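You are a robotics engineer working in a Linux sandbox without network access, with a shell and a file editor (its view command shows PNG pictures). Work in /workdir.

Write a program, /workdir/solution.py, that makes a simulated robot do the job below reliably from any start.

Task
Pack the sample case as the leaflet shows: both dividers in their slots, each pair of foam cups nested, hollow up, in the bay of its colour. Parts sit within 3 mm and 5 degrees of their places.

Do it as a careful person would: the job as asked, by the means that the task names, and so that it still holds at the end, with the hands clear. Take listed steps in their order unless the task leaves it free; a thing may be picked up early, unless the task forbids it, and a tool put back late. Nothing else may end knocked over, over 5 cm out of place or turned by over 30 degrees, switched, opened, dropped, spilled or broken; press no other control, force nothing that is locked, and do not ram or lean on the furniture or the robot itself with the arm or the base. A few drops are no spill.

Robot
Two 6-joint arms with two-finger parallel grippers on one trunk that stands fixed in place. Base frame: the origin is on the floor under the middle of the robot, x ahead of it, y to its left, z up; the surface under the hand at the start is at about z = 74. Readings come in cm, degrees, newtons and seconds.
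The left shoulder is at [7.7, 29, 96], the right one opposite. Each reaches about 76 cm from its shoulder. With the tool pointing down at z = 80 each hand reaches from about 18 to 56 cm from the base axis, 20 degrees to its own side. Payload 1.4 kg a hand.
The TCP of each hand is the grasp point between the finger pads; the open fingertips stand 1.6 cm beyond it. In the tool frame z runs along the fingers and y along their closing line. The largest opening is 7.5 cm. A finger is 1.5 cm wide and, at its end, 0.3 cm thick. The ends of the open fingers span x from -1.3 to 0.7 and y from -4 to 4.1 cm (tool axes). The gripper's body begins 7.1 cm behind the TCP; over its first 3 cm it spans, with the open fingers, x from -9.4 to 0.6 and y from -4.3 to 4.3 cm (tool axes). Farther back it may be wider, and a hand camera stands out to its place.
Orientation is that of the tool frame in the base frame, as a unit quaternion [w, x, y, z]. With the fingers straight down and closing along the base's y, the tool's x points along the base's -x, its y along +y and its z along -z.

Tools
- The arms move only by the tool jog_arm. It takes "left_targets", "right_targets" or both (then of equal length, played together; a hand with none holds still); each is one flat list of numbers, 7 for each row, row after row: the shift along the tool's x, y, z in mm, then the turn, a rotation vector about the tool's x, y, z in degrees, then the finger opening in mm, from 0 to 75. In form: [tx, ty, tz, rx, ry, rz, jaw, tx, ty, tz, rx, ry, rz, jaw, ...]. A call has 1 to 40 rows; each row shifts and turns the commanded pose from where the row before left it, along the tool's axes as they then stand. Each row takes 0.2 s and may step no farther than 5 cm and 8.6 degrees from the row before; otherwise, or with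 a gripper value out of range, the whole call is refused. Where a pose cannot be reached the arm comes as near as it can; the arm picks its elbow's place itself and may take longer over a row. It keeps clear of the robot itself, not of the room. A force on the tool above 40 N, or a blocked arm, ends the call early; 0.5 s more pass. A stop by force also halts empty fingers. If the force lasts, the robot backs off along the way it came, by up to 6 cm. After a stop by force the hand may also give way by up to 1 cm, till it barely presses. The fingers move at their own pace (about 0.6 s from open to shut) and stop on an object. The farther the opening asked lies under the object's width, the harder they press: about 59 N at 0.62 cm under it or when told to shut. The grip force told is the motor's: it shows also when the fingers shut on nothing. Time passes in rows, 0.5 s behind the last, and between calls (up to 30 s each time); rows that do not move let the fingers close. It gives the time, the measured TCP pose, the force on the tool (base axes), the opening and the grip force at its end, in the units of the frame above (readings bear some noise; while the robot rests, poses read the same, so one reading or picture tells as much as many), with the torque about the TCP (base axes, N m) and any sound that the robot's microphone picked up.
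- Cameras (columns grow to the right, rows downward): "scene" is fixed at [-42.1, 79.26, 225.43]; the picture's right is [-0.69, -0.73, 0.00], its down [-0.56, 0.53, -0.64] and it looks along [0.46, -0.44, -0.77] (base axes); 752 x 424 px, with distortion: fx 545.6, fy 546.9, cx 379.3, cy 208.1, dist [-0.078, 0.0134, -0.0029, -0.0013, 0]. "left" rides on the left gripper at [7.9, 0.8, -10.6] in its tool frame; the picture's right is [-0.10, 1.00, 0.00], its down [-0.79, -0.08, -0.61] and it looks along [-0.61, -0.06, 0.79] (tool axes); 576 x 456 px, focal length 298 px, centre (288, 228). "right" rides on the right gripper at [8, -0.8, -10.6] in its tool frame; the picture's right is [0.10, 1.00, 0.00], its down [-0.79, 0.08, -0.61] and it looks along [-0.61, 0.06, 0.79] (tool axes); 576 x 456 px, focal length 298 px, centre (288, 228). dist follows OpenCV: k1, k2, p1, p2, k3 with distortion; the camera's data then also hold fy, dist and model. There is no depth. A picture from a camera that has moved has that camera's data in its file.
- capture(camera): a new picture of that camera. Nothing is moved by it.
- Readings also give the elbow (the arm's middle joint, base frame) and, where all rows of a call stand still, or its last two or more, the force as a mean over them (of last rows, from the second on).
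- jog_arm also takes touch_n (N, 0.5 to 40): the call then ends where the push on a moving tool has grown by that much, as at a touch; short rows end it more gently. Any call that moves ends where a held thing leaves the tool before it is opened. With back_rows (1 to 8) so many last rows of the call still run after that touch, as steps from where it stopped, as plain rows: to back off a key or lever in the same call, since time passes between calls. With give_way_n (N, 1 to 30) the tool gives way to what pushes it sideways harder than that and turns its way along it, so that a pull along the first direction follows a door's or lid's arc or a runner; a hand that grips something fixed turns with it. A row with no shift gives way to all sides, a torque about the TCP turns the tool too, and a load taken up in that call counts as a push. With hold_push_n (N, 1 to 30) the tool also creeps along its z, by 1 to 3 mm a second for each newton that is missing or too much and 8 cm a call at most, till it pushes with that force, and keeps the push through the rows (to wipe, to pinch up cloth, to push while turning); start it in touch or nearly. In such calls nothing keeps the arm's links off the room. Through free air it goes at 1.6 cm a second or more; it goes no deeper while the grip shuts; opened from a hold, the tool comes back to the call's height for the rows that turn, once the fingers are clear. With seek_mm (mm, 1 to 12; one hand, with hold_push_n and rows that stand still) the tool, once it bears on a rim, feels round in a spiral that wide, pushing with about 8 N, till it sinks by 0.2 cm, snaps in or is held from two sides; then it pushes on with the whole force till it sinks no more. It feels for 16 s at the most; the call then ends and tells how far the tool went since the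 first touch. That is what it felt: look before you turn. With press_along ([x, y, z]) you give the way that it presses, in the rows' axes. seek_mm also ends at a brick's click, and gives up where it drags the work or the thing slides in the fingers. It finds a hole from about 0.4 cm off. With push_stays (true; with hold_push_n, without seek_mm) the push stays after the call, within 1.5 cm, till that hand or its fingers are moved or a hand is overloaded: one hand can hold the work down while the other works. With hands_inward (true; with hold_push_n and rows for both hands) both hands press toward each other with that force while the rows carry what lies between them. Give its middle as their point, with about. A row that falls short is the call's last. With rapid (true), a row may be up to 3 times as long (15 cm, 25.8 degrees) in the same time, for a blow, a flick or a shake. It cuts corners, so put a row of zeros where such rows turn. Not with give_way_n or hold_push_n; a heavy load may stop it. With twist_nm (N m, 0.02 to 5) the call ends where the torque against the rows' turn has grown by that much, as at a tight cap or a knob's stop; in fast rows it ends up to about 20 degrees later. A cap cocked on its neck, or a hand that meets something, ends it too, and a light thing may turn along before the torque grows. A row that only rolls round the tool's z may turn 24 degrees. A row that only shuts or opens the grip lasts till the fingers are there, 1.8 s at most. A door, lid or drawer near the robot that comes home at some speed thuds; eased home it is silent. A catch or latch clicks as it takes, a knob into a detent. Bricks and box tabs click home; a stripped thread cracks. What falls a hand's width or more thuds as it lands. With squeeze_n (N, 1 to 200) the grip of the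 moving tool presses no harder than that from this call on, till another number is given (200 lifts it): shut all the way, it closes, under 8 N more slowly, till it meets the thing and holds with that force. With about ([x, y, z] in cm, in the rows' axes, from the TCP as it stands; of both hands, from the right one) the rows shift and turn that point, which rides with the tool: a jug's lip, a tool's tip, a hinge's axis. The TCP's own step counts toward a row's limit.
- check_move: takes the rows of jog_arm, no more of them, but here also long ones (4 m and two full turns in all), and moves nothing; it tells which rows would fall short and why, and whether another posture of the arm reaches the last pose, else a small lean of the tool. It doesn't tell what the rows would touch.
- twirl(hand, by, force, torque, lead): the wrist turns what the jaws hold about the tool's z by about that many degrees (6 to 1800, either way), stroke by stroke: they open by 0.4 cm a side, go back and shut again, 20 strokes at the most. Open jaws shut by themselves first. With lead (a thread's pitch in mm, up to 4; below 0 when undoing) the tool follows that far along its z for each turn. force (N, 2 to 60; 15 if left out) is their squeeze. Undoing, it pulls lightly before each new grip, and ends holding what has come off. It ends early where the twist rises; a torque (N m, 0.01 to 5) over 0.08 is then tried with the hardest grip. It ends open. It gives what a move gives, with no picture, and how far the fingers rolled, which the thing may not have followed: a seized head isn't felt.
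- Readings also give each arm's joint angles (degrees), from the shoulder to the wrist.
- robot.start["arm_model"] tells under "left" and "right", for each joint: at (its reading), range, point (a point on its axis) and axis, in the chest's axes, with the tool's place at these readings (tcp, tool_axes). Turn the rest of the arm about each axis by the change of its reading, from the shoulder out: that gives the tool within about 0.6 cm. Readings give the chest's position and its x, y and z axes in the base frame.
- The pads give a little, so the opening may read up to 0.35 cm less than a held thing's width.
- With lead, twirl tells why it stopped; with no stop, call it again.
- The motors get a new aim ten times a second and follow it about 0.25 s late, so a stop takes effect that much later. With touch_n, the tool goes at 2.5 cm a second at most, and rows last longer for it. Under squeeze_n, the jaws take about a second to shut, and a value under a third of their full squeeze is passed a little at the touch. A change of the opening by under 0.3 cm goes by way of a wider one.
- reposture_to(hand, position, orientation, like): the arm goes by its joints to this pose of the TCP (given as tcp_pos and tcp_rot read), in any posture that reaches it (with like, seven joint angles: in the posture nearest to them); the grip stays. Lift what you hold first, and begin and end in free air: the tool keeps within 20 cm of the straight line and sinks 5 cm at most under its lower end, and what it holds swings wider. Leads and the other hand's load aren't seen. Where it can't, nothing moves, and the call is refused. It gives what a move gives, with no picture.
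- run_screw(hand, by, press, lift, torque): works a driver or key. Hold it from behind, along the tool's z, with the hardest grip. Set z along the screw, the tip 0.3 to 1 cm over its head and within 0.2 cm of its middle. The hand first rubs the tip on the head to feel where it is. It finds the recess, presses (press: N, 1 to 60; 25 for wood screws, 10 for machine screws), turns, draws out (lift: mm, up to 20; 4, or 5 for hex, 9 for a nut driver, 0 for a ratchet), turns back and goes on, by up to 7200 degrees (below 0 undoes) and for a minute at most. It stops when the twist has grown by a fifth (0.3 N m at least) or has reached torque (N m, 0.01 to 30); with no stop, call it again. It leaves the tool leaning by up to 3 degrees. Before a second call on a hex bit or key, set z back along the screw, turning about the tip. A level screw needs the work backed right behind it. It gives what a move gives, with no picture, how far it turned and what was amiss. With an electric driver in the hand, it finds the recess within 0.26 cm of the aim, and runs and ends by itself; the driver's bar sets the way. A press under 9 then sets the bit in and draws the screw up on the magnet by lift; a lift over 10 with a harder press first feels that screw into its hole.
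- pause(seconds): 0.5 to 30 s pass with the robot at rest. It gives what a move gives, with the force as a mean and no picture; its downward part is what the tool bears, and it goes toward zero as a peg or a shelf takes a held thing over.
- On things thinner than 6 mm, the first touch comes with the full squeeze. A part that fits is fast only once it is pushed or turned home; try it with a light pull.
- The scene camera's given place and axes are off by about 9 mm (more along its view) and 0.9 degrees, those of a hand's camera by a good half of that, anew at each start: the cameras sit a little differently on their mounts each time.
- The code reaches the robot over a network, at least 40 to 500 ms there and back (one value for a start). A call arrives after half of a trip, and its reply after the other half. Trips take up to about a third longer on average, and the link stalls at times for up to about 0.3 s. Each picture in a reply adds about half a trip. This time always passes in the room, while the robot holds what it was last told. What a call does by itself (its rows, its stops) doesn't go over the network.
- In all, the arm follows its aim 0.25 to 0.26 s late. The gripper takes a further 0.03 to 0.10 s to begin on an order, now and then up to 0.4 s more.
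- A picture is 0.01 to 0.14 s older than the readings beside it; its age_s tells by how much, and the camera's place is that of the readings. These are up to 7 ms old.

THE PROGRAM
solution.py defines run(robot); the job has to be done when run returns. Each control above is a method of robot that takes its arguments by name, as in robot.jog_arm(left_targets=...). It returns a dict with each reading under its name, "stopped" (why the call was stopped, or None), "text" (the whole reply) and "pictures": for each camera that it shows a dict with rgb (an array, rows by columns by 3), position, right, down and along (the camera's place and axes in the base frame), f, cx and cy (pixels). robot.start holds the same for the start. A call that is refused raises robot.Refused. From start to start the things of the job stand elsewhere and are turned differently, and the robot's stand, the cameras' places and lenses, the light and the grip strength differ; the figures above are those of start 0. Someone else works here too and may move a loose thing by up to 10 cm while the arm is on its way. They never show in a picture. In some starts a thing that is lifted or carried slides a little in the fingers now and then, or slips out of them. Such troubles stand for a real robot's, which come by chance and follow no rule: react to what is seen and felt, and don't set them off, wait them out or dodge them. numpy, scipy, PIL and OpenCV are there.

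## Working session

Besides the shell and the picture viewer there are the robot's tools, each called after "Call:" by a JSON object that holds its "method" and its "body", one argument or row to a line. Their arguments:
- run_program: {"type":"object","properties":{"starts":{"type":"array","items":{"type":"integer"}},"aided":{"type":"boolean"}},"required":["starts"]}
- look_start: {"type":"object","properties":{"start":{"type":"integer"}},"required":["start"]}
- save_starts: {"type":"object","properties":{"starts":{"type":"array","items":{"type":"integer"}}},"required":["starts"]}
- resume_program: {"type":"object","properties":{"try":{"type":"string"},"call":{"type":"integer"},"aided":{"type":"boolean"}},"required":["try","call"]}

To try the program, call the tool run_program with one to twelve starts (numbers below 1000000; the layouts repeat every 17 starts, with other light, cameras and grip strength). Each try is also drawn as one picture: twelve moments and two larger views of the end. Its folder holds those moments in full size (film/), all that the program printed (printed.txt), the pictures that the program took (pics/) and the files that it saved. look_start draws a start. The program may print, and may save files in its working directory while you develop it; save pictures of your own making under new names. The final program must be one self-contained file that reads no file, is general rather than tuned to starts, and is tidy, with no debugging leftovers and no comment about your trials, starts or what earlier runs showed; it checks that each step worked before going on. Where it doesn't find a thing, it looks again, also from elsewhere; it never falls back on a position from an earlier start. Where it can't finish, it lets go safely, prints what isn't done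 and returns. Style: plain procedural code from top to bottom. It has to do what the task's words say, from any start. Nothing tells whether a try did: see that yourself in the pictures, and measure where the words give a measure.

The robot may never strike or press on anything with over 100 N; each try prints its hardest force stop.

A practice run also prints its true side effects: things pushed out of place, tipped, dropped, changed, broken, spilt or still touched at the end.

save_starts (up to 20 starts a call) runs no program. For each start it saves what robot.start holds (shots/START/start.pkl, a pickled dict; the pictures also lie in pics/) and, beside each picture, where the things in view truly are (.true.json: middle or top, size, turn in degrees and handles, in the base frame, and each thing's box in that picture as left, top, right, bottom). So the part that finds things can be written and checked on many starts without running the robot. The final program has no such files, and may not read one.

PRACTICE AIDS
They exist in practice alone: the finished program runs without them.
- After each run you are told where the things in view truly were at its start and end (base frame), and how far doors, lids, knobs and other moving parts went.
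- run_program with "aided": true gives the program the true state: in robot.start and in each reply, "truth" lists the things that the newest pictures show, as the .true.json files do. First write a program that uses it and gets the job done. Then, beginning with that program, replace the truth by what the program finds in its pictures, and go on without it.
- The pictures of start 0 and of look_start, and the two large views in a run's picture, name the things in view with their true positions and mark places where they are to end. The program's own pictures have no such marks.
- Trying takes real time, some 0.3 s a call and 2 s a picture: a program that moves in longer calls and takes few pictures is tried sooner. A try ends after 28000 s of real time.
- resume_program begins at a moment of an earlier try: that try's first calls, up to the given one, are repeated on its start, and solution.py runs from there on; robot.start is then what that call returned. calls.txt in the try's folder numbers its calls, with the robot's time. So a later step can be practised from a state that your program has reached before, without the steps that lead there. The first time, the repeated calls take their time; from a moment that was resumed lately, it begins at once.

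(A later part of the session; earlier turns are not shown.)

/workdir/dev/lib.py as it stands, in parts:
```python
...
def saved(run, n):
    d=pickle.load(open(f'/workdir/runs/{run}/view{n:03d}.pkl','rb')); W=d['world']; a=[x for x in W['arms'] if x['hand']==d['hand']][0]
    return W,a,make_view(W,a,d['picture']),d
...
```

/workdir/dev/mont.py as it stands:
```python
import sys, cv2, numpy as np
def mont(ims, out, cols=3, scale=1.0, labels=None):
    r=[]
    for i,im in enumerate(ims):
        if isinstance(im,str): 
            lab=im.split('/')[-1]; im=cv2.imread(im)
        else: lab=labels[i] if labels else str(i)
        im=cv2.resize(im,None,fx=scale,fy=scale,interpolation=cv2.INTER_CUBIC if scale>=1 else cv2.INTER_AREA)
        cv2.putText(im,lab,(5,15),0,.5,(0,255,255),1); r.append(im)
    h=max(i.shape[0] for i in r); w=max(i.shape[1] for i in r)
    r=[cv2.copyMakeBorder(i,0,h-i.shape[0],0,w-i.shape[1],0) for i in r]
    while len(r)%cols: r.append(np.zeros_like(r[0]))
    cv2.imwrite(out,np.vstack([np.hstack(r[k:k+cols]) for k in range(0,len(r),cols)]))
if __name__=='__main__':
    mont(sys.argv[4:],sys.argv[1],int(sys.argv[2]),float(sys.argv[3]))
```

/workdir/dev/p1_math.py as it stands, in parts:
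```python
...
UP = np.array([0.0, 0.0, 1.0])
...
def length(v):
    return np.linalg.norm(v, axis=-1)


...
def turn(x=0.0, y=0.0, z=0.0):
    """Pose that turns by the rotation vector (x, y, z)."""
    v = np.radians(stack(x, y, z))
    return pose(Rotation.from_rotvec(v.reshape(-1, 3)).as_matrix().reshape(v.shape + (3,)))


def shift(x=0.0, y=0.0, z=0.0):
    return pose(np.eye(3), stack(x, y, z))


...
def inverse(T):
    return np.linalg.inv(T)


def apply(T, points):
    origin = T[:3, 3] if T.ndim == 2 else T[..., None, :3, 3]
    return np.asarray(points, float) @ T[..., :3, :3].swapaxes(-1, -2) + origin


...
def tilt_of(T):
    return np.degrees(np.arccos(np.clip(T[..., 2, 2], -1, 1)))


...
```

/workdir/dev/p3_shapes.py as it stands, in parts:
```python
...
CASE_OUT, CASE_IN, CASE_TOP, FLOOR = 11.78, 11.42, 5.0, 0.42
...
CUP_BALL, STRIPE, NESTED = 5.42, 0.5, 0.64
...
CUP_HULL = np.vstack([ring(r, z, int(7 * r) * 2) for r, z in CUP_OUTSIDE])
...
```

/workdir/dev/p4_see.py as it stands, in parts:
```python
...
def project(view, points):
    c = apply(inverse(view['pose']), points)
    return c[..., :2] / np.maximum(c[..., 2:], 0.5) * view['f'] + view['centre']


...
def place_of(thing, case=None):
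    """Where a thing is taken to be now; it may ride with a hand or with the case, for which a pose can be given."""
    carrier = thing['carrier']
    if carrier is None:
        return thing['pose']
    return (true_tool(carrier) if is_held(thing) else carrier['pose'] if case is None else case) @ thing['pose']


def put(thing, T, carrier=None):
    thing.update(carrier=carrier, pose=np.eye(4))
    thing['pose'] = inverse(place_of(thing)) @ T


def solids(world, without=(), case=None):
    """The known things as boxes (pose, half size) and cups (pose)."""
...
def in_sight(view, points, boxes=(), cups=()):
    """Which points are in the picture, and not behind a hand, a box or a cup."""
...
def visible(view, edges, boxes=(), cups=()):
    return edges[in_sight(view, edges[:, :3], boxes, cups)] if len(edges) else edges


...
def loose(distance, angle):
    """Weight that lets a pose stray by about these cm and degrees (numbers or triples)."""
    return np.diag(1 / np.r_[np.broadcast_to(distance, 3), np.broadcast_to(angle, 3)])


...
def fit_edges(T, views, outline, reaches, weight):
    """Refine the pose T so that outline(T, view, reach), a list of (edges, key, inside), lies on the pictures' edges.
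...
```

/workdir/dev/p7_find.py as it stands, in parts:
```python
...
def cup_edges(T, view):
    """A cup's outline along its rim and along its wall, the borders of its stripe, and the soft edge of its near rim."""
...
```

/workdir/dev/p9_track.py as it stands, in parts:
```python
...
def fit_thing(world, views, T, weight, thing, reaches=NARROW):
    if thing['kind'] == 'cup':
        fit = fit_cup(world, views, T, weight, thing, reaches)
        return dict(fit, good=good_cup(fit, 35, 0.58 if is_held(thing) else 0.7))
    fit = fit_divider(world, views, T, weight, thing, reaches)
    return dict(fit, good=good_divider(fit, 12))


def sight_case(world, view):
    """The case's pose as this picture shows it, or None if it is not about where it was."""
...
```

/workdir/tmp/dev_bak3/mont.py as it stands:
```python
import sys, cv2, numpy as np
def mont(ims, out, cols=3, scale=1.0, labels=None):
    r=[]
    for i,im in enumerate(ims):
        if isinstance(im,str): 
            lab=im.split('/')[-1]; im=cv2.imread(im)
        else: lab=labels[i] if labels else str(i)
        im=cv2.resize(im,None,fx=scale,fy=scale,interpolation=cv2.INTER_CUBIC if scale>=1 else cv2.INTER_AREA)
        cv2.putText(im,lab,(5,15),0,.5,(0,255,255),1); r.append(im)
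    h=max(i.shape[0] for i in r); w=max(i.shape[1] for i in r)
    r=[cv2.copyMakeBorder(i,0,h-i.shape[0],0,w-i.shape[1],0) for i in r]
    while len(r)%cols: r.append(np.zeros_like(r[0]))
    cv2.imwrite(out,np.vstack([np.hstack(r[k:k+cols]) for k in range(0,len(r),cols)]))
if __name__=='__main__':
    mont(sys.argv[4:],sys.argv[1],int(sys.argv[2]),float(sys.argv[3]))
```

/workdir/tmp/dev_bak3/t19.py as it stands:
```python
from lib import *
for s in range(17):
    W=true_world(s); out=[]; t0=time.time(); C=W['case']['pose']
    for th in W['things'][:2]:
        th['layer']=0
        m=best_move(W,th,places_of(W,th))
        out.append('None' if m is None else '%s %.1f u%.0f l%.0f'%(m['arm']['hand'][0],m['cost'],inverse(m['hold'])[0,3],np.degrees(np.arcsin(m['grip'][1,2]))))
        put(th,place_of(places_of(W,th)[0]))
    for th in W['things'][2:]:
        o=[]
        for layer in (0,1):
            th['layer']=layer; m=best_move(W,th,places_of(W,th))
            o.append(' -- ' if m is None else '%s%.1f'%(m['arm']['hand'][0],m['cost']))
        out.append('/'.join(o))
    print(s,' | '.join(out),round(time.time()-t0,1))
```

```bash
cd /workdir/runs; ls; ls 018*| head -30; d=$(ls -d 018*_22* 2>/dev/null | head -1); echo $d; ls $d | grep -v view | head; ls $d/pics | wc -l; sed -n 100,130p $d/calls.txt | cut -c1-200; cat /workdir/dev/t52.py
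```

```text
002_start1
003_start4
004_start16
004_start4
005_start4
006_start4
007_start0
007_start1
007_start11
007_start5
008_start1
008_start10
008_start11
008_start14
008_start3
008_start6
009_start4
010_start4
011_start4
012_start4
013_start4
014_start4
015_start0
015_start2
015_start5
016_start5
017_start0
017_start2
017_start20
017_start27
017_start5
017_start7
018_start12
018_start13
018_start15
018_start16
018_start18
018_start22
018_start23
018_start28
018_start31
018_start37
018_start8
018_start9
018_start12:
calls.txt
film
film.png
log.txt
pics
printed.txt
solution.py
view000.pkl
view001.pkl
view002.pkl
view003.pkl
view004.pkl
view005.pkl
view006.pkl
view007.pkl
view008.pkl
view009.pkl
view010.pkl
view011.pkl
view012.pkl
view013.pkl
view014.pkl
view015.pkl
view016.pkl
view017.pkl
view018.pkl
view019.pkl
view020.pkl
view021.pkl

002_start1
003_start4
004_start16
004_start4
005_start4
006_start4
007_start0
007_start1
007_start11
007_start5
0
# at the last look before release: estimate of the held cup in the case vs truth; then what release adds
from lib import *
log=lambda *a:None
rows=[]
for run in sys.argv[1:]:
    L=open(f'/workdir/runs/{run}/log.txt').read().split('\n'); C=None
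    for i,l in enumerate(L):
        if l.startswith('move'): mv=l.split()
        if l.startswith('[view'): n=int(l.split()[1][:-1])
        if l.startswith('   release') and 'set_down' in L[i+1] and 'unseen' not in L[i+3]:
            az=np.array(l.split('az')[1].strip(' []').split(),float); R=np.array([az,[-az[1],az[0]]])
            W,a,v,d0=saved(run,n); d1=pickle.load(open(f'/workdir/runs/{run}/view{n+1:03d}.pkl','rb'))
            th=a['thing']; case=sight_case(W,v); 
            if case is None: continue
            W['case']['pose']=case; sight_held(W,a,[v])
            est=apply(inverse(case)@place_of(th),1.8*UP)
            C=[t for t in d0['truth'] if t['name']=='sample case'][0]; Ct=shift(*C['centre'][:2])@turn(z=C['yaw']+90)
            def near(d,p):
                c=[apply(inverse(Ct),np.array(t['centre'])-74.8*UP) for t in d['truth'] if t['name']=='foam cup']
                return min(c,key=lambda x:length(x-p))
            tr=near(d0,est); goal=np.r_[BAYS[th['bay'],:2],FLOOR+1.8+NESTED*th['layer']]; fin=near(d1,goal)
            g=min(places_of(W,th),key=lambda g:apart(place_of(g),place_of(th))[1]); wanted=apply(inverse(case)@tool_for(a,g)@th['pose'],1.8*UP)
            rel=np.array(l.split('[')[1].split(']')[0].split(),float)
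            vis=tr-est; expect=wanted[:2]+vis[:2]+rel[:2]
            r=[th['layer'],a['side'],np.degrees(np.arctan2(az[1],az[0])),*(R@vis[:2]),vis[2],*(R@rel[:2]),rel[2],*(R@(fin[:2]-expect)),*(R@(fin-goal)[:2]),*vis[:2]]
            rows.append(r); print(run[-2:],n,mv[1][:2],'L%d s%2d az%4.0f vis %5.2f %5.2f %5.2f  settle %5.2f %5.2f %5.2f  release %5.2f %5.2f  final %5.2f %5.2f'%tuple(r[:-2]),flush=True)
pickle.dump(rows,open('/tmp/rows%s.pkl'%sys.argv[1],'wb'))ls: cannot access '/pics': No such file or directory
sed: can't read /calls.txt: No such file or directory
```

```bash
cd /workdir/dev; cat t51.py; cat t53.py; cat tr.py; cat v.py; cat t19.py
```

```text
# per placement: release data, and truth (lower/upper) in the grip's axes (outward, sideways)
from lib import *
import re
def cupsin(d,C):
    out=[]
    for t in d['truth'] or []:
        if t['name']=='foam cup' and max(abs(t['centre'][0]-C['centre'][0]),abs(t['centre'][1]-C['centre'][1]))<11 and t['centre'][2]<78.3:
            e=(np.array(t['centre'])-C['centre'])@turn(z=C['yaw']+90)[:3,:3]; out.append(((e[0]<0)*2+(e[1]<0),t['centre'][2],e[:2]-5.79*np.sign(e[:2]),t['tilt'],wrap(t['yaw']-C['yaw'],90)))
    return out
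rows=[]
for run in sys.argv[1:]:
    L=open(f'/workdir/runs/{run}/log.txt').read().split('\n'); C=None
    for i,l in enumerate(L):
        if l.startswith('move'): mv=l.split()
        if l.startswith('[view'): n=int(l.split()[1][:-1])
        if l.startswith('   held'): held=l
        if l.startswith('   release') and 'set_down' in L[i+1]:
            az=np.array(l.split('az')[1].strip(' []').split(),float); lift=float(l.split('lift')[1].split()[0]); gap=float(l.split('gap')[1].split()[0])
            d0=pickle.load(open(f'/workdir/runs/{run}/view{n:03d}.pkl','rb')); d1=pickle.load(open(f'/workdir/runs/{run}/view{n+1:03d}.pkl','rb'))
            C0=[t for t in d0['truth'] if t['name']=='sample case'][0]; C=[t for t in d1['truth'] if t['name']=='sample case'][0]
            bay=BAY_NAMES.index(mv[1]); arm=[a for a in d0['world']['arms'] if a['thing'] is not None][0]; layer=arm['thing']['layer']
            R=np.array([az,[-az[1],az[0]]])
            before=[c for c in cupsin(d0,C0) if c[0]==bay and c[1]<77.2]; after=sorted([c for c in cupsin(d1,C) if c[0]==bay],key=lambda c:c[1])
            tips=apply(inverse(arm['thing']['pose']),finger_section(TIP,0,1)[[0,2]])
            ins=[x for x in L[i+1:i+4] if x.startswith('INSPECT') and 'unseen' not in x]
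            seen=np.array(ins[0].split('] [')[1].split(']')[0].split(),float) if ins else np.full(6,np.nan)
            f=lambda c:'(%.1f: %5.2f %5.2f t%d y%d)'%(c[1],*(R@c[2]),c[3],c[4])
            print(run[-2:],n,mv[1][:2],mv[3][0],'L%d'%layer,'az%4.0f'%np.degrees(np.arctan2(az[1],az[0])),'lift %.2f gap %.2f w %.2f'%(lift,gap,arm['width']),'tipz',tips[:,2],'seen',R@seen[:2],'|',' '.join(map(f,before if layer else [])),'->',' '.join(map(f,after)),'case',np.round(np.array(C['centre'][:2])-C0['centre'][:2],1))
# depth of all holds (along the wall from the rim), after the first look
from lib import *
log=lambda *a:None
out=[]
for run in sys.argv[1:]:
    L=open(f'/workdir/runs/{run}/log.txt').read().split('\n')
    for i,l in enumerate(L):
        if l.startswith('move'): mv=l.split()
        if l.startswith('[view') and 'pick_up<take<next' in l and mv[2]=='cup':
            n=int(l.split()[1][:-1]); W,a,v,d=saved(run,n); th=a['thing']
            f=lambda: ((apply(inverse(th['pose']),finger_section(TIP,0,1)[[0,2]])))
            dep=lambda t:(4.97-length(t[:,:2]))*.545+(3.62-t[:,2])*.839
            nor=lambda t:((length(t[:,:2])-4.97)*.839+(3.62-t[:,2])*.545).mean()
            p=dep(f())
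            try: sight_held(W,a,[v])
            except Trouble: print(run[-2:],n,'lost',p); continue
            q=dep(f()); nxt=[x for x in L[i:i+30] if x.startswith('TROUBLE') or 'release' in x][:1]
            out.append((q.max(),'%s %d %s planned %s held %s normal %.2f w %.2f case %d %s'%(run[-2:],n,mv[1],p,q,nor(f()),a['width'],over_case(W,th['origin']),'SLIP' if nxt and 'left the tool' in nxt[0] else '')))
for _,s in out: print('%.2f'%_,s)
# true poses of cups in the case whenever they change
from lib import *
run=sys.argv[1]; last={}
for f in sorted(glob.glob(f'/workdir/runs/{run}/view*.pkl')):
    d=pickle.load(open(f,'rb')); tr=d['truth']
    if not tr: continue
    if isinstance(tr,dict): tr=tr.get('things',tr)
    c=[t for t in tr if t['name']=='sample case']
    if c: C=c[0]
    out={}
    for t in tr:
        if t['name'] in('foam cup',) and max(abs(t['centre'][0]-C['centre'][0]),abs(t['centre'][1]-C['centre'][1]))<11 and t['centre'][2]<78.6:
            e=(np.array(t['centre'])-C['centre'])@turn(z=C['yaw']+90)[:3,:3]; k=(e[0]<0)*2+(e[1]<0); 
            out.setdefault(k,[]).append('%s(%.1f %.1f %.1f y%d t%d)'%(BAY_NAMES[k][:2],t['centre'][2],*(e[:2]-5.8*np.sign(e[:2])),wrap(t['yaw']-C['yaw'],90),t['tilt']))
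    s=' '.join(' '.join(sorted(v)) for k,v in out.items() if sorted(v)!=last.get(k))
    if s: print(f[-7:-4],d['who'][:16].ljust(16),C['centre'][:2],C['yaw'],s)
    last.update({k:sorted(v) for k,v in out.items()})
# v.py run n1 n2 ... : montage with the world's model drawn
from lib import *
run=sys.argv[1]; ims=[]; labs=[]; zoom=float(__import__('os').environ.get('Z',1))
for n in map(int,sys.argv[2:]):
    W,a,v,d=saved(run,n); im=draw(v,[],zoom)
    if not __import__('os').environ.get('RAW'):
        b,c=solids(W)
        draw(v,visible(v,moved_edges(W['case']['pose'],np.vstack([FLOOR_EDGES,OUTER_RIM,INNER_RIM])),b,c),zoom,im=im)
        for t in W['things']:
            if t['pose'] is None: continue
            e=np.vstack(cup_edges(place_of(t),v)) if t['kind']=='cup' else divider_edges(place_of(t),v)
            draw(v,visible(v,e,*solids(W,[t])),zoom,(0,0,255),im)
    ims.append(im); labs.append('%d %s %s'%(n,a['hand'],d['who'][:40]))
mont(ims,'../tmp/m.png',int(__import__('os').environ.get('C',3)),1,labs)
from lib import *
for s in map(int,sys.argv[1:]) if len(sys.argv)>1 else range(17):
    W=true_world(s); out=[]; t0=time.time(); C=W['case']['pose']
    for th in W['things']: th['failed']=[]
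    for th in W['things'][:2]:
        th['layer']=0
        m=best_move(W,th,places_of(W,th))
        out.append('None' if m is None else '%s %.1f u%.1f l%.0f p%.0f'%(m['arm']['hand'][0],m['cost'],inverse(m['hold'])[0,3],np.degrees(np.arcsin(m['grip'][2,1])),np.degrees(np.arcsin(m['hold'][2,0]))))
        put(th,place_of(places_of(W,th)[0]))
    for th in W['things'][2:]:
        o=[]
        for layer in (0,1):
            th['layer']=layer; m=best_move(W,th,places_of(W,th))
            o.append(' -- ' if m is None else '%s%.1f'%(m['arm']['hand'][0],m['cost']))
        out.append('/'.join(o))
    print(s,' | '.join(out),round(time.time()-t0,1),flush=True)
```

```bash
cd /workdir/runs/018_start22; ls pics | wc -l; ls pics | head -5; wc -l calls.txt; sed -n 300,340p calls.txt | cut -c1-220; cat printed.txt | head; sed -n 150,215p log.txt | cut -c1-200
```

```text
364
000_left.json
000_left.png
000_right.json
000_right.png
000_scene.json
848 calls.txt
300 416.3 s jog_arm
301 417.3 s jog_arm
302 417.4 s capture
303 419.3 s jog_arm
304 420.3 s jog_arm
305 421.3 s jog_arm
306 422.4 s jog_arm
307 423.9 s jog_arm
308 425.3 s jog_arm
309 426.4 s jog_arm
310 427.2 s jog_arm
311 427.3 s capture
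312 430.9 s check_move
313 435.5 s jog_arm
314 435.6 s capture
315 437.1 s jog_arm
316 438.2 s jog_arm
317 439.2 s jog_arm
318 439.5 s capture
319 441.1 s jog_arm
320 442.1 s jog_arm
321 443.1 s jog_arm
322 444.1 s jog_arm
323 445.2 s jog_arm
324 447.2 s jog_arm
325 448.0 s jog_arm
326 448.9 s jog_arm
327 450.8 s jog_arm
328 452.1 s jog_arm
329 452.2 s capture
330 452.7 s check_move
331 454.7 s jog_arm
332 454.8 s capture
333 456.0 s jog_arm
334 456.1 s capture
335 458.1 s jog_arm
336 458.3 s capture
337 459.5 s jog_arm
338 460.6 s jog_arm
339 461.6 s jog_arm
340 462.6 s jog_arm
The case is packed.
[view 51] right sight_work<steer<set_down
   case [ 0.01 -0.04  0.1  -0.12  0.08  0.12] 406 0.93 0.85 1
   held yellow [ 0.01 -0.02  0.01  0.17 -0.03 -0.04] 117 0.91 True 1 width 0.27
   at 1.8 miss 0.1 [ 0.03 -0.05  0.07 -0.29 -0.14 -0.08] tool [ 0.04 -0.    0.05 -0.11 -0.07  0.03]
[view 52] left sight_work<steer<set_down
   case [-0.01  0.01 -0.    0.02 -0.06 -0.09] 351 0.93 0.88 1
[view 53] right sight_work<steer<set_down
   case [ 0.03 -0.06  0.1  -0.13  0.14  0.18] 417 0.92 0.85 1
   held yellow [ 0.04  0.02 -0.03  0.24  0.04 -0.2 ] 88 0.92 True 1 width 0.27
   at 0 miss 0.11 [ 0.03 -0.05 -0.02 -0.6  -0.03  0.15] tool [ 0.05 -0.06 -0.05 -0.29 -0.14 -0.08]
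[view 54] left look_at<inspect_closely<next_step
   case [ 0.16 -0.04  0.09 -0.25  0.06  0.15] 595 0.99 0.97 1
INSPECT yellow divider 0 True [0.1  0.09] [ 0.06 -0.07  0.03 -0.01 -0.04 -0.07] 85 0.96
move black cup right 1.24
[view 55] right sight_resting<pick_up<take
   resting black [ 0.05  0.04  0.1  -0.13  0.39  0.6 ] 138 0.91 True
[view 56] right sight_resting<pick_up<take
   resting black [-0.04  0.03 -0.03 -0.02  0.01 -0.04] 138 0.92 True
   at grip [-0.04  0.02 -0.1  -0.05 -0.    0.06] 0.16
[view 57] right pick_up<take<next_step
   held black [-0.12  0.02 -0.14 -1.8   0.19  2.49] 121 0.95 True 1 width 0.16
   deliver [0.85  inf]
[view 58] right sight_work<set_down<deliver
   case [-0.08 -0.02  0.02  0.49 -0.08 -0.13] 324 0.88 0.85 1
   held black [ 0.1  -0.06 -0.03 -0.04 -0.01  0.12] 119 0.94 True 1 width 0.16
[view 59] right sight_work<steer<set_down
   case [ 0.09 -0.11 -0.02  0.    0.01 -0.18] 285 0.88 0.85 1
   held black [-0.02 -0.01  0.01 -0.12  0.03  0.01] 115 0.91 True 1 width 0.24
   at 5.03 miss 0.18 [-0.14  0.07  0.05 -0.26  0.14  0.19] tool [-0.03 -0.02  0.07 -0.34  0.22 -0.02]
[view 60] right sight_work<steer<set_down
   case [-0.13  0.09  0.02 -0.02  0.14  0.2 ] 261 0.83 0.79 1
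   held black [ 0.02  0.01 -0.02 -0.22  0.04 -0.08] 112 0.88 True 1 width 0.24
   at 0.8 miss 0.22 [ 0.21 -0.06  0.01  0.25 -0.27 -0.06] tool [ 0.08  0.01 -0.03  0.11  0.02  0.02]
[view 61] right sight_work<steer<set_down
   case [-0.08  0.04 -0.   -0.04 -0.02  0.08] 263 0.83 0.79 1
   held black [-0.03 -0.06 -0.02 -0.1   0.14  0.06] 115 0.91 True 1 width 0.24
   at 0.8 miss 0.07 [ 0.03  0.01  0.08  0.09  0.08 -0.14] tool [-0.04  0.12  0.08 -0.12  0.05 -0.09]
   release [-0.11  0.02 -0.04 -0.12  0.01  0.07] lift 0.11 gap 0.24 az [-0.78 -0.62]
[view 62] right set_down<deliver<next_step
   case [ 0.05  0.02  0.03  0.04 -0.06 -0.01] 244 0.81 0.75 1
INSPECT black cup 0 True [0.12] [-0.08  0.07 -0.05 -0.16 -0.18 -0.41] 111 0.87
move pink cup right 2.15
[view 63] right sight_resting<pick_up<take
   resting pink [-0.01 -0.2   0.05 -0.14  0.06 -0.26] 125 0.9 True
[view 64] right sight_resting<pick_up<take
   resting pink [-0.01  0.13 -0.02  0.04  0.05  0.13] 123 0.9 True
   at grip [ 0.01 -0.06  0.07  0.25  0.02 -0.15] 0.16
[view 65] right pick_up<take<next_step
   held pink [ 0.04  0.09  0.02  2.73  0.39 -3.69] 112 0.92 True 1 width 0.16
   deliver [0.45  inf]
[view 66] right sight_work<set_down<deliver
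   case [-0.03  0.03 -0.1  -0.33  0.05  0.09] 326 0.93 0.88 1
   held pink [-0.08 -0.09  0.07  0.25  0.01 -0.01] 107 0.88 True 1 width 0.16
[view 67] right sight_work<steer<set_down
   case [ 0.01 -0.01 -0.06 -0.    0.02  0.02] 317 0.92 0.85 1
   held pink [ 0.04 -0.    0.07  0.14 -0.02  0.01] 108 0.89 True 1 width 0.16
   at 4.99 miss 0.18 [-0.06 -0.15 -0.05 -0.19  0.2  -0.39] tool [-0.09 -0.13 -0.01 -0.31  0.3  -0.35]
[view 68] right sight_work<steer<set_down
   case [ 0.14 -0.06  0.07  0.04 -0.19 -0.21] 262 0.85 0.75 1
   held pink [-0.02 -0.02 -0.04  0.25  0.07 -0.04] 106 0.86 True 1 width 0.16
   at 0.8 miss 0.1 [-0.06  0.06  0.02  0.31 -0.12  0.19] tool [ 0.04 -0.05  0.01  0.21 -0.09  0.03]
   release [-0.05 -0.01 -0.   -0.16  0.   -0.01] lift 0.11 gap 0.2 az [-0.64 -0.77]
[view 69] right set_down<deliver<next_step
   case [ 0.02 -0.02  0.02  0.03  0.05 -0.08] 295 0.92 0.87 1
INSPECT pink cup 0 True [0.09] [ 0.07  0.07 -0.02  0.01 -0.03  0.48] 110 0.89
move beige cup left 1.58
```

```bash
cd /workdir/dev; python3 t51.py 018_start22 018_start37 018_start9 018_start28 018_start12 018_start16 | cut -c1-230
```

```text
22 61 bl r L0 az-142 lift 0.11 gap 0.24 w 0.24 tipz [3.11 2.92] seen [ 0.02 -0.1 ] |  -> (77.0:  0.00 -0.14 t0 y0) case [0. 0.]
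22 68 pi r L0 az-130 lift 0.11 gap 0.20 w 0.16 tipz [3.37 3.17] seen [-0.1   0.01] |  -> (77.0: -0.14  0.03 t0 y1) case [0. 0.]
22 76 be l L0 az  45 lift 0.11 gap 0.09 w 0.21 tipz [3.26 2.97] seen [-0.03  0.01] |  -> (77.0:  0.07  0.09 t0 y1) case [0. 0.]
22 101 wh l L0 az 144 lift 0.11 gap -0.36 w 0.27 tipz [3.12 3.05] seen [-0.21  0.15] |  -> (77.0: -0.34  0.14 t0 y1) case [0. 0.]
22 115 wh l L0 az  49 lift 0.11 gap 0.32 w 0.19 tipz [3.22 3.03] seen [-0.05  0.05] |  -> (77.0: -0.08  0.08 t0 y0) case [0. 0.]
22 122 bl l L1 az 139 lift 0.20 gap 0.50 w 0.21 tipz [3.3 3.1] seen [ 0.02 -0.02] | (77.0:  0.14 -0.02 t0 y0) -> (77.0:  0.07  0.05 t0 y1) (77.6:  0.07  0.05 t1 y0) case [0. 0.]
22 129 pi l L1 az-137 lift 0.41 gap 0.41 w 0.21 tipz [3.09 2.93] seen [0.02 0.1 ] | (77.0: -0.14  0.01 t0 y1) -> (77.0: -0.28  0.00 t0 y1) (77.7: -0.15  0.15 t4 y0) case [0. 0.]
22 151 pi l L0 az 139 lift 0.11 gap 0.35 w 0.21 tipz [3.28 3.08] seen [-0.15  0.03] |  -> (77.0: -0.23 -0.05 t0 y0) case [0. 0.]
22 160 pi l L1 az 141 lift 0.10 gap 0.54 w 0.18 tipz [3.22 3.12] seen [-0.05 -0.05] | (77.0: -0.23 -0.05 t0 y0) -> (77.0: -0.23 -0.05 t0 y0) (77.6: -0.17 -0.12 t2 y0) case [0. 0.]
22 168 be l L1 az  52 lift 0.50 gap 0.43 w 0.20 tipz [3.19 2.88] seen [ 0.07 -0.01] | (77.0:  0.08  0.08 t0 y1) -> (77.0:  0.08  0.08 t0 y0) (77.6:  0.14 -0.00 t1 y0) case [0. 0.]
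22 176 wh r L1 az -50 lift 0.08 gap 0.50 w 0.18 tipz [3.31 3.25] seen [-0.09  0.02] | (77.0: -0.06 -0.09 t0 y0) -> (77.0: -0.06 -0.09 t0 y0) (77.6:  0.00 -0.01 t1 y0) case [0. 0.]
37 64 bl r L0 az-139 lift 0.11 gap 0.33 w 0.23 tipz [3.09 2.9 ] seen [-0.04 -0.07] |  -> (77.0: -0.08 -0.08 t0 y0) case [0. 0.]
37 71 pi r L0 az-142 lift 0.11 gap 0.40 w 0.19 tipz [3.27 3.06] seen [0.   0.19] |  -> (77.0: -0.02  0.15 t0 y0) case [0. 0.]
37 79 be l L0 az-139 lift 0.11 gap 0.26 w 0.18 tipz [3.28 3.07] seen [0.   0.06] |  -> (77.0:  0.07  0.06 t0 y0) case [0. 0.]
37 86 wh l L0 az 140 lift 0.11 gap 0.28 w 0.19 tipz [3.21 3.02] seen [-0.17 -0.01] |  -> (77.0: -0.22 -0.04 t0 y0) case [0. 0.]
37 93 bl l L1 az 140 lift 0.28 gap 0.57 w 0.17 tipz [3.22 3.03] seen [0.2  0.05] | (77.0:  0.06 -0.09 t0 y0) -> (77.0:  0.14 -0.03 t0 y0) (77.6:  0.22  0.04 t2 y0) case [0. 0.]
37 100 pi l L1 az-145 lift 0.47 gap 0.43 w 0.18 tipz [3.26 2.88] seen [-0.05  0.03] | (77.0: -0.03  0.15 t0 y0) -> (77.0: -0.11  0.21 t0 y-2) (77.6: -0.08  0.07 t2 y-2) case [0. 0.]
37 109 be l L1 az-133 lift 0.45 gap 0.39 w 0.22 tipz [3.06 2.92] seen [-0.19 -0.01] | (77.0:  0.07  0.05 t0 y0) -> (77.0: -0.00 -0.01 t0 y0) (77.6: -0.14 -0.01 t2 y0) case [0. 0.]
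37 116 wh r L1 az-139 lift 0.26 gap 0.53 w 0.19 tipz [3.21 3.01] seen [0.01 0.02] | (77.0: -0.07  0.21 t0 y0) -> (77.0: -0.07  0.21 t0 y0) (77.6: -0.06  0.07 t2 y0) case [0. 0.]
t9 67 bl l L0 az-141 lift 0.11 gap 0.22 w 0.25 tipz [3.23 3.03] seen [0.05 0.03] |  -> (77.0: -0.01 -0.00 t0 y0) case [0. 0.]
t9 75 pi l L0 az 137 lift 0.11 gap 0.27 w 0.20 tipz [3.35 3.02] seen [-0.08 -0.  ] |  -> (77.0: -0.09 -0.07 t0 y0) case [0. 0.]
t9 83 be r L0 az -49 lift 0.11 gap 0.28 w 0.18 tipz [3.28 2.99] seen [-0.01 -0.02] |  -> (77.0: -0.01 -0.00 t0 y-1) case [0. 0.]
t9 90 wh l L0 az 140 lift 0.11 gap 0.20 w 0.22 tipz [3.14 2.95] seen [-0.13  0.09] |  -> (77.0: -0.14  0.03 t0 y0) case [0. 0.]
t9 98 bl l L1 az 141 lift 0.17 gap 0.52 w 0.21 tipz [3.25 3.06] seen [-0.31  0.08] | (77.0: -0.00 -0.01 t0 y0) -> (77.0: -0.14  0.00 t0 y0) (77.6: -0.21  0.08 t2 y0) case [0. 0.]
t9 119 bl l L0 az-142 lift 0.11 gap 0.24 w 0.18 tipz [3.16 2.98] seen [0.09 0.07] |  -> (77.0:  0.05  0.08 t0 y0) case [0. 0.]
t9 128 bl l L1 az 140 lift 0.13 gap 0.51 w 0.17 tipz [3.34 3.13] seen [-0.07  0.06] | (77.0: -0.07  0.06 t0 y0) -> (77.0: -0.07  0.06 t0 y0) (77.6: -0.07  0.06 t0 y0) case [0. 0.]
t9 136 pi r L1 az-137 lift 0.37 gap 0.42 w 0.26 tipz [3.2  2.96] seen [0.01 0.01] | (77.0: -0.07  0.08 t0 y0) -> (77.0: -0.07  0.08 t0 y0) (77.6: -0.00  0.01 t1 y0) case [0. 0.]
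t9 143 be r L1 az-131 lift 0.23 gap 0.49 w 0.22 tipz [3.21 3.01] seen [-0.06  0.05] | (77.0: -0.00 -0.01 t0 y-1) -> (77.0: -0.00 -0.01 t0 y-1) (77.6: -0.07  0.06 t1 y0) case [0. 0.]
t9 150 wh r L1 az-128 lift 0.24 gap 0.33 w 0.19 tipz [3.17 2.97] seen [-0.01  0.05] | (77.0:  0.03  0.14 t0 y0) -> (77.0:  0.03  0.14 t0 y0) (77.6:  0.03  0.14 t1 y0) case [0. 0.]
28 82 bl l L0 az 143 lift 0.11 gap 0.23 w 0.22 tipz [3.22 3.  ] seen [-0.12  0.01] |  -> (77.0: -0.14  0.01 t0 y0) case [0. 0.]
28 89 pi r L0 az 137 lift 0.11 gap 0.26 w 0.17 tipz [3.29 3.09] seen [-0.09 -0.27] |  -> (77.0: -0.02 -0.28 t0 y0) case [0. 0.]
28 103 pi r L0 az 138 lift 0.11 gap 0.22 w 0.20 tipz [3.21 2.91] seen [-0.03  0.05] |  -> (77.0: -0.01  0.00 t0 y0) case [0. 0.]
28 110 be r L0 az -49 lift 0.11 gap 0.32 w 0.20 tipz [3.25 2.95] seen [ 0.02 -0.08] |  -> (77.0: -0.08 -0.08 t0 y0) case [0. 0.]
28 118 wh r L0 az 140 lift 0.11 gap 0.05 w 0.20 tipz [3.16 2.96] seen [-0.08  0.11] |  -> (77.0: -0.06  0.09 t0 y0) case [0. 0.]
28 126 bl r L1 az-142 lift 0.37 gap 0.63 w 0.18 tipz [3.34 2.99] seen [-0.22 -0.13] | (77.0: -0.03  0.14 t0 y0) -> (77.0: -0.09  0.06 t0 y1) (77.7: -0.22 -0.10 t3 y0) case [0. 0.]
28 150 pi l L1 az 143 lift 0.17 gap 0.28 w 0.25 tipz [3.14 3.04] seen [0.24 0.06] | (77.0: -0.01  0.00 t0 y0) -> (77.0: -0.01  0.00 t0 y0) (77.7:  0.21  0.04 t3 y-1) case [0. 0.]
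28 157 be l L1 az 139 lift 0.30 gap 0.55 w 0.18 tipz [3.32 3.11] seen [-0.14 -0.2 ] | (77.0:  0.09  0.06 t0 y0) -> (77.0:  0.09  0.06 t0 y0) (77.7: -0.06 -0.07 t4 y0) case [0. 0.]
28 165 wh l L1 az 124 lift 0.31 gap 0.54 w 0.21 tipz [3.2  2.98] seen [-0.23  0.02] | (77.0: -0.09  0.07 t0 y0) -> (77.0: -0.09  0.07 t0 y0) (77.6: -0.22  0.04 t1 y0) case [0. 0.]
12 63 bl l L0 az-143 lift 0.11 gap 0.25 w 0.20 tipz [3.24 3.05] seen [-0.06 -0.14] |  -> (77.0: -0.06 -0.22 t0 y0) case [0. 0.]
12 71 pi r L0 az-134 lift 0.11 gap 0.01 w 0.22 tipz [3.08 2.92] seen [-0.25 -0.04] |  -> (77.0: -0.21 -0.05 t0 y0) case [0. 0.]
12 84 be r L0 az -49 lift 0.11 gap 0.28 w 0.18 tipz [3.22 2.94] seen [-0.   -0.05] |  -> (77.0: -0.16 -0.01 t0 y0) case [0. 0.]
12 91 wh l L0 az  47 lift 0.11 gap 0.20 w 0.22 tipz [3.34 3.06] seen [-0.01  0.04] |  -> (77.0:  0.06  0.07 t0 y0) case [0. 0.]
12 99 bl l L1 az 140 lift 0.16 gap 0.52 w 0.17 tipz [3.33 3.13] seen [-0.12  0.11] | (77.0:  0.20 -0.10 t0 y0) -> (77.0: -0.08 -0.08 t0 y-2) (77.6: -0.07  0.06 t2 y-1) case [0. 0.]
12 108 pi l L1 az-149 lift 0.43 gap 0.44 w 0.31 tipz [3.28 2.92] seen [-0.67  0.2 ] | (77.0: -0.19 -0.11 t0 y0) -> (77.0: -0.47 -0.18 t0 y0) (77.7: -0.59  0.01 t3 y-2) case [0. 0.]
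12 130 pi r L0 az 141 lift 0.11 gap 0.22 w 0.16 tipz [3.18 2.98] seen [-0.09  0.18] |  -> (77.0:  0.00  0.14 t0 y0) case [0. 0.]
12 137 pi r L1 az 139 lift 0.24 gap 0.69 w 0.17 tipz [3.24 3.03] seen [ 0.05 -0.12] | (77.0: -0.00  0.14 t0 y0) -> (77.0: -0.00  0.14 t0 y0) (77.7:  0.05 -0.07 t4 y1) case [0. 0.]
12 146 be l L1 az-139 lift 0.23 gap 0.62 w 0.20 tipz [3.27 3.07] seen [0.01 0.15] | (77.0: -0.06 -0.09 t0 y0) -> (77.0: -0.06 -0.09 t0 y0) (77.7: -0.07  0.05 t3 y0) case [0. 0.]
12 155 wh r L1 az -49 lift 0.35 gap 0.61 w 0.18 tipz [3.23 3.06] seen [ 0.38 -0.13] | (77.0: -0.07  0.05 t0 y0) -> (77.0:  0.42  0.02 t0 y1) (77.6:  0.36 -0.06 t1 y0) case [0. 0.]
12 176 wh l L0 az 139 lift 0.11 gap 0.31 w 0.20 tipz [3.25 3.06] seen [-0.07  0.02] |  -> (77.0:  0.00  0.01 t0 y0) case [0. 0.]
12 183 wh l L1 az 126 lift 0.21 gap 0.32 w 0.22 tipz [3.27 3.03] seen [-0.11 -0.02] | (77.0: -0.00  0.01 t0 y0) -> (77.0: -0.08  0.07 t0 y0) (77.6: -0.06 -0.07 t1 y0) case [0. 0.]
16 61 bl l L0 az-140 lift 0.11 gap 0.33 w 0.20 tipz [3.26 3.07] seen [-0.1  -0.03] |  -> (77.0: -0.08 -0.08 t0 y-1) case [0. 0.]
16 68 pi l L0 az 139 lift 0.11 gap 0.20 w 0.19 tipz [3.21 3.01] seen [-0.01  0.15] |  -> (77.0: -0.00  0.14 t0 y0) case [0. 0.]
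16 75 be r L0 az-142 lift 0.11 gap 0.13 w 0.17 tipz [3.11 2.91] seen [-0.05  0.05] |  -> (77.0: -0.08  0.05 t0 y0) case [0. 0.]
16 83 wh l L0 az  49 lift 0.11 gap 0.12 w 0.19 tipz [3.05 2.85] seen [ 0.1  -0.04] |  -> (77.0:  0.05 -0.07 t0 y1) case [0. 0.]
16 91 bl l L1 az 140 lift 0.15 gap 0.47 w 0.18 tipz [3.43 3.1 ] seen [0.03 0.13] | (77.0:  0.06 -0.09 t0 y-1) -> (77.0: -0.08 -0.08 t0 y-2) (77.7:  0.01  0.13 t2 y-1) case [0. 0.]
16 98 pi r L1 az-139 lift 0.33 gap 0.62 w 0.20 tipz [3.15 2.95] seen [-0.02  0.03] | (77.0:  0.14  0.03 t0 y0) -> (77.0:  0.07 -0.05 t0 y-1) (77.6: -0.00  0.01 t0 y-1) case [0. 0.]
16 105 be r L1 az-129 lift 0.29 gap 0.67 w 0.20 tipz [3.25 3.06] seen [-0.24  0.01] | (77.0: -0.06  0.06 t0 y0) -> (77.0: -0.06  0.06 t0 y-1) (77.7: -0.14  0.00 t2 y0) case [0. 0.]
16 112 wh r L1 az-128 lift 0.24 gap 0.53 w 0.20 tipz [3.23 3.04] seen [-0.08  0.07] | (77.0: -0.05  0.08 t0 y1) -> (77.0: -0.05  0.08 t0 y1) (77.6: -0.05  0.08 t0 y1) case [0. 0.]
```

```bash
cd /workdir/dev; cp -r /workdir/dev /workdir/tmp/dev_bak5; cat > t54.py <<'E'
# lower cup's true place vs the upper's measured ball centre, and a direct fit of the lower's near outline
from lib import *
log=lambda *a:None
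rows=[]
for run in sys.argv[1:]:
    L=open(f'/workdir/runs/{run}/log.txt').read().split('\n')
    for i,l in enumerate(L):
        if l.startswith('[view'): n=int(l.split()[1][:-1]); who=l.split()[3]
        if l.startswith('INSPECT') and 'cup 1' in l:
            name=l.split()[1]; W,a,v,d=saved(run,n); case=sight_case(W,v)
            if case is None: continue
            W['case']['pose']=case
            pair=[t for t in W['things'] if t['name']==name and t['pose'] is not None]
            if len(pair)<2: continue
            lo,up=sorted(pair,key=lambda t:place_of(t)[2,3])
            fit=fit_thing(W,[v],place_of(up),loose(.4,3),up); T=inverse(case)@fit['pose']
            C=[t for t in d['truth'] if t['name']=='sample case'][0]; Ct=shift(*C['centre'][:2])@turn(z=C['yaw']+90)
            c=[(apply(inverse(Ct),np.array(t['centre'])-74.8*UP),t['tilt']) for t in d['truth'] if t['name']=='foam cup']
            c=sorted([x for x in c if length(x[0][:2]-T[:2,3])<2],key=lambda x:x[0][2])
            if len(c)!=2: continue
            ball=apply(T,CUP_BALL*UP); mid=apply(T,1.8*UP)
            put(up,fit['pose'],W['case'])
            boxes,cups=solids(W,[lo,up])
            def outline(S,view,reach):
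                rim,wall,_,_=cup_edges(S,view)
                e=visible(view,np.vstack([rim,wall]),boxes,cups)
                e=e[in_sight(view,e[:,:3],[],[fit['pose']@shift(z=.0)]) | True] if len(e) else e
                hull=cv2.convexHull(project(view,apply(fit['pose'],CUP_HULL)).astype(np.float32))
                out=np.array([-cv2.pointPolygonTest(hull,tuple(map(float,p)),True) for p in project(view,e[:,:3])])
                return [(e[out>1.5],None,fit['tone'])]
            S=case@shift(*ball[:2],FLOOR)
            f2=fit_edges(S,[v],outline,(3,2,2),loose([.15,.15,.01],.1)); p=(inverse(case)@f2['pose'])[:2,3]
            r=[*(c[0][0][:2]-ball[:2]),*(c[0][0][:2]-p),*(c[1][0][:2]-mid[:2]),c[1][1],tilt_of(T),ball[2]-FLOOR-CUP_BALL,f2['count'],f2['share'],*(c[0][0][:2]-apply(T,3.5*UP)[:2])]
            rows.append(r); print(run[-2:],n,name[:2],who[:8],np.array(r))
rows=np.array(rows); print(rows.mean(0)); print(rows.std(0))
E
python3 t54.py 018_start22 018_start37 018_start9 018_start28 018_start12 018_start16 018_start15 018_start23 | tail -90
```

```text
   case [ 0.21  0.24  0.02 -0.18 -0.12  0.16] 372 0.91 0.77 1
12 185 wh look_at< [-0.03 -0.04 -0.03 -0.04  0.04  0.09  1.    0.68  0.58  0.    0.   -0.05 -0.03]
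   case [-0.   -0.05  0.01  0.14  0.02  0.03] 136 0.76 0.62 5
16 92 bl set_down [-0.   -0.01  0.08 -0.01 -0.06 -0.04  2.    2.44  0.63 13.    0.87  0.07  0.03]
   case [ 0.1  -0.14  0.    0.05  0.14 -0.15] 160 0.95 0.88 1
16 99 pi set_down [-0.11  0.05 -0.07 -0.01 -0.03  0.02  0.    0.49  0.53  9.    0.56 -0.12  0.03]
   case [ 0.07 -0.09 -0.02 -0.04  0.   -0.15] 194 0.97 0.92 1
16 106 be set_down [-0.01  0.05  0.07  0.07 -0.05  0.01  2.    2.37  0.63 10.    0.53 -0.03 -0.03]
   case [ 0.08 -0.09  0.03  0.07  0.21 -0.12] 219 0.82 0.71 5
16 113 wh set_down [-0.04 -0.02 -0.1  -0.02 -0.02 -0.02  0.    0.28  0.56 12.    0.67 -0.03 -0.02]
   case [ 0.04  0.07  0.06 -0.21  0.03 -0.01] 372 0.88 0.73 1
16 114 bl look_at< [-0.01 -0.02  0.07 -0.04 -0.09 -0.04  2.    2.17  0.58 16.    0.76  0.05  0.02]
   case [ 0.04  0.07  0.06 -0.21  0.03 -0.01] 372 0.88 0.73 1
16 114 pi look_at< [-0.02 -0.    0.    0.04  0.05 -0.02  0.    0.43  0.63 14.    0.61 -0.04 -0.01]
   case [ 0.04  0.07  0.06 -0.21  0.03 -0.01] 372 0.88 0.73 1
16 114 be look_at< [-0.    0.04 -0.05  0.1  -0.03 -0.02  2.    2.57  0.69  5.    0.33 -0.02 -0.04]
   case [ 0.04  0.07  0.06 -0.21  0.03 -0.01] 372 0.88 0.73 1
16 114 wh look_at< [-0.03 -0.05 -0.01 -0.08 -0.   -0.02  0.    0.58  0.62  2.    1.   -0.01 -0.04]
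   case [-0.1  -0.14  0.02  0.01  0.03 -0.2 ] 172 0.94 0.87 1
15 98 bl set_down [-0.03  0.01  0.07  0.02 -0.06 -0.04  1.    0.98  0.52 15.    0.79 -0.04  0.04]
   case [-0.02 -0.01 -0.02  0.03  0.14  0.  ] 167 0.9 0.82 1
15 105 pi set_down [ 0.03 -0.03  0.08 -0.03 -0.04 -0.03  0.    0.34  0.57 10.    0.67  0.05 -0.03]
   case [ 0.17  0.22 -0.01 -0.05 -0.08  0.29] 199 0.73 0.57 5
15 112 be set_down [-0.   -0.01  0.    0.05  0.01  0.04  1.    0.91  0.55  6.    0.5   0.    0.02]
   case [ 0.   -0.12 -0.   -0.03 -0.05 -0.21] 345 0.97 0.95 1
15 113 be look_at< [-0.01 -0.05  0.01  0.04  0.    0.03  1.    1.14  0.53 10.    0.91 -0.   -0.01]
   case [ 0.01 -0.04 -0.06 -0.12 -0.16  0.04] 356 0.96 0.93 1
15 116 bl look_at< [ 0.02 -0.01  0.07  0.05 -0.    0.01  1.    1.98  0.62 19.    0.9   0.01  0.05]
   case [ 0.01 -0.04 -0.06 -0.12 -0.16  0.04] 356 0.96 0.93 1
15 116 pi look_at< [ 0.01 -0.04  0.07 -0.08 -0.06 -0.03  0.    0.55  0.57 11.    0.73  0.03 -0.04]
   case [ 0.03 -0.07  0.01 -0.25 -0.21  0.02] 355 0.79 0.73 1
15 162 bl look_at< [ 0.13 -0.03  0.17  0.05  0.1   0.11  1.    2.24  0.68 15.    0.71  0.12  0.05]
   case [ 0.03 -0.07  0.01 -0.25 -0.21  0.02] 355 0.79 0.73 1
15 162 pi look_at< [ 0.02  0.06  0.08  0.07  0.02 -0.02  0.    0.36  0.61 15.    0.68  0.02  0.07]
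   case [ 0.03  0.05 -0.03  0.01 -0.19  0.26] 398 0.8 0.68 5
15 186 bl look_at< [-0.03 -0.05  0.01  0.03  0.02  0.07  0.    2.03  0.56 15.    0.79 -0.05  0.02]
   case [ 0.03  0.05 -0.03  0.01 -0.19  0.26] 398 0.8 0.68 5
15 186 pi look_at< [-0.02  0.05 -0.05 -0.07 -0.03  0.08  0.    0.5   0.59  4.    0.29 -0.02  0.06]
   case [ 0.07  0.12 -0.09  0.1  -0.06  0.26] 474 0.96 0.92 1
15 191 bl look_at< [ 0.06 -0.16  0.12 -0.1   0.01 -0.05  0.    1.98  0.5  14.    0.93  0.03 -0.1 ]
   case [ 0.07  0.12 -0.09  0.1  -0.06  0.26] 474 0.96 0.92 1
15 191 pi look_at< [ 0.09 -0.06  0.11 -0.11  0.08 -0.02  0.    0.66  0.59  6.    0.43  0.08 -0.04]
   case [-0.03 -0.08  0.01  0.06 -0.03 -0.11] 173 0.65 0.55 5
15 210 be set_down [-0.01  0.02  0.06  0.03  0.    0.02  2.    1.83  0.56 11.    0.73  0.05  0.02]
   case [-0.   -0.03  0.03  0.01  0.06 -0.01] 264 0.92 0.89 1
15 217 wh set_down [ 0.03 -0.08  0.06 -0.18  0.06 -0.07  1.    1.17  0.48  7.    0.44 -0.   -0.07]
   case [-0.08  0.05 -0.01  0.32  0.11  0.08] 386 0.93 0.84 1
15 218 bl look_at< [ 0.04 -0.15  0.11 -0.13 -0.   -0.05  0.    1.66  0.49  6.    0.75  0.02 -0.1 ]
   case [-0.08  0.05 -0.01  0.32  0.11  0.08] 386 0.93 0.84 1
15 218 pi look_at< [ 0.09 -0.05  0.05 -0.17  0.08 -0.02  0.    0.48  0.59  6.    0.43  0.08 -0.03]
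   case [-0.08  0.05 -0.01  0.32  0.11  0.08] 386 0.93 0.84 1
15 218 be look_at< [ 0.04 -0.    0.04 -0.    0.07 -0.01  2.    2.06  0.52  0.    0.    0.11 -0.01]
   case [-0.08  0.05 -0.01  0.32  0.11  0.08] 386 0.93 0.84 1
15 218 wh look_at< [ 0.04 -0.03  0.04 -0.03  0.05  0.03  1.    1.68  0.58  0.    0.   -0.01  0.  ]
   case [ 0.02 -0.05  0.11 -0.05 -0.06 -0.01] 194 0.77 0.69 5
23 111 bl set_down [-0.12 -0.03 -0.04 -0.   -0.09 -0.04  4.    3.68  0.58 15.    0.71 -0.05  0.08]
   case [ 0.19  0.22 -0.05  0.1  -0.4   0.1 ] 308 0.87 0.77 1
23 112 bl look_at< [-0.05 -0.01 -0.03 -0.01 -0.    0.01  4.    4.32  0.44 19.    0.95  0.03  0.11]
   case [-0.07 -0.07 -0.02  0.05  0.   -0.08] 210 0.82 0.77 1
23 141 bl set_down [-0.12 -0.09 -0.03 -0.06 -0.16  0.03  2.    2.08  0.55 12.    0.6  -0.09 -0.02]
   case [-0.07  0.14  0.03  0.05  0.03  0.16] 213 0.89 0.8 1
23 149 pi set_down [-0.05  0.01 -0.05  0.09 -0.05 -0.03  2.    1.88  0.61 13.    0.54  0.    0.04]
   case [ 0.19 -0.14 -0.03 -0.26 -0.06 -0.28] 322 0.93 0.88 1
23 150 pi look_at< [-0.04  0.02 -0.04  0.02 -0.04 -0.04  2.    1.77  0.52  0.    0.    0.01  0.04]
   case [ 0.08 -0.04  0.13 -0.2  -0.45  0.05] 290 0.83 0.64 5
23 159 be look_at< [ 0.02 -0.04  0.06 -0.04  0.01 -0.02  4.    3.53  0.73  2.    0.25 -0.09 -0.08]
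   case [ 0.09 -0.1   0.07  0.14  0.09 -0.03] 332 0.88 0.85 1
23 162 bl look_at< [-0.04 -0.11  0.02 -0.03 -0.08  0.07  2.    3.02  0.6  16.    0.8  -0.   -0.01]
   case [ 0.09 -0.1   0.07  0.14  0.09 -0.03] 332 0.88 0.85 1
23 162 pi look_at< [-0.02 -0.03  0.05 -0.02 -0.03 -0.05  2.    1.9   0.68 20.    0.87  0.03  0.02]
   case [0.12 0.06 0.07 0.26 0.08 0.06] 337 0.74 0.73 1
23 166 bl look_at< [-0.02 -0.12  0.01 -0.03 -0.06  0.09  2.    3.38  0.64 16.    0.84  0.01 -0.01]
   case [0.12 0.06 0.07 0.26 0.08 0.06] 337 0.74 0.73 1
23 166 pi look_at< [-0.02 -0.04  0.04 -0.01 -0.03 -0.05  2.    2.01  0.69 14.    0.64  0.03  0.01]
   case [ 0.11  0.05 -0.01  0.1   0.27  0.1 ] 358 0.74 0.46 5
   case [ 0.11  0.05 -0.01  0.1   0.27  0.1 ] 358 0.74 0.46 5
   case [ 0.02 -0.06 -0.01  0.13 -0.09 -0.02] 172 0.63 0.54 5
23 229 be set_down [-0.05 -0.03  0.05 -0.03 -0.13 -0.05  3.    2.9   0.6   9.    0.75 -0.04  0.07]
   case [ 0.09  0.19 -0.01  0.05  0.03  0.15] 218 0.97 0.92 1
23 236 wh set_down [-0.08 -0.1  -0.09 -0.21 -0.02 -0.08  2.    2.12  0.61  8.    0.62 -0.1  -0.04]
   case [ 0.2   0.17 -0.02 -0.01  0.11  0.24] 329 0.77 0.69 5
23 237 bl look_at< [-0.08 -0.1  -0.01 -0.05 -0.15 -0.09  2.    1.7   0.47 15.    0.79 -0.06 -0.04]
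   case [ 0.2   0.17 -0.02 -0.01  0.11  0.24] 329 0.77 0.69 5
23 237 pi look_at< [ 0.07 -0.11  0.08 -0.09  0.02 -0.07  1.    1.11  0.71 13.    0.54  0.09 -0.09]
   case [ 0.2   0.17 -0.02 -0.01  0.11  0.24] 329 0.77 0.69 5
23 237 be look_at< [ 0.01  0.   -0.08 -0.04 -0.06 -0.02  3.    2.84  0.69  7.    1.    0.03  0.1 ]
   case [ 0.2   0.17 -0.02 -0.01  0.11  0.24] 329 0.77 0.69 5
23 237 wh look_at< [-0.07 -0.12 -0.01 -0.13 -0.   -0.07  2.    2.34  0.7   4.    0.5  -0.08 -0.04]
[ 0.   -0.01  0.02 -0.01 -0.    0.01  1.7   1.83  0.59  9.62  0.6  -0.    0.  ]
[0.05 0.06 0.07 0.07 0.05 0.05 1.19 1.07 0.07 5.53 0.28 0.06 0.06]
```

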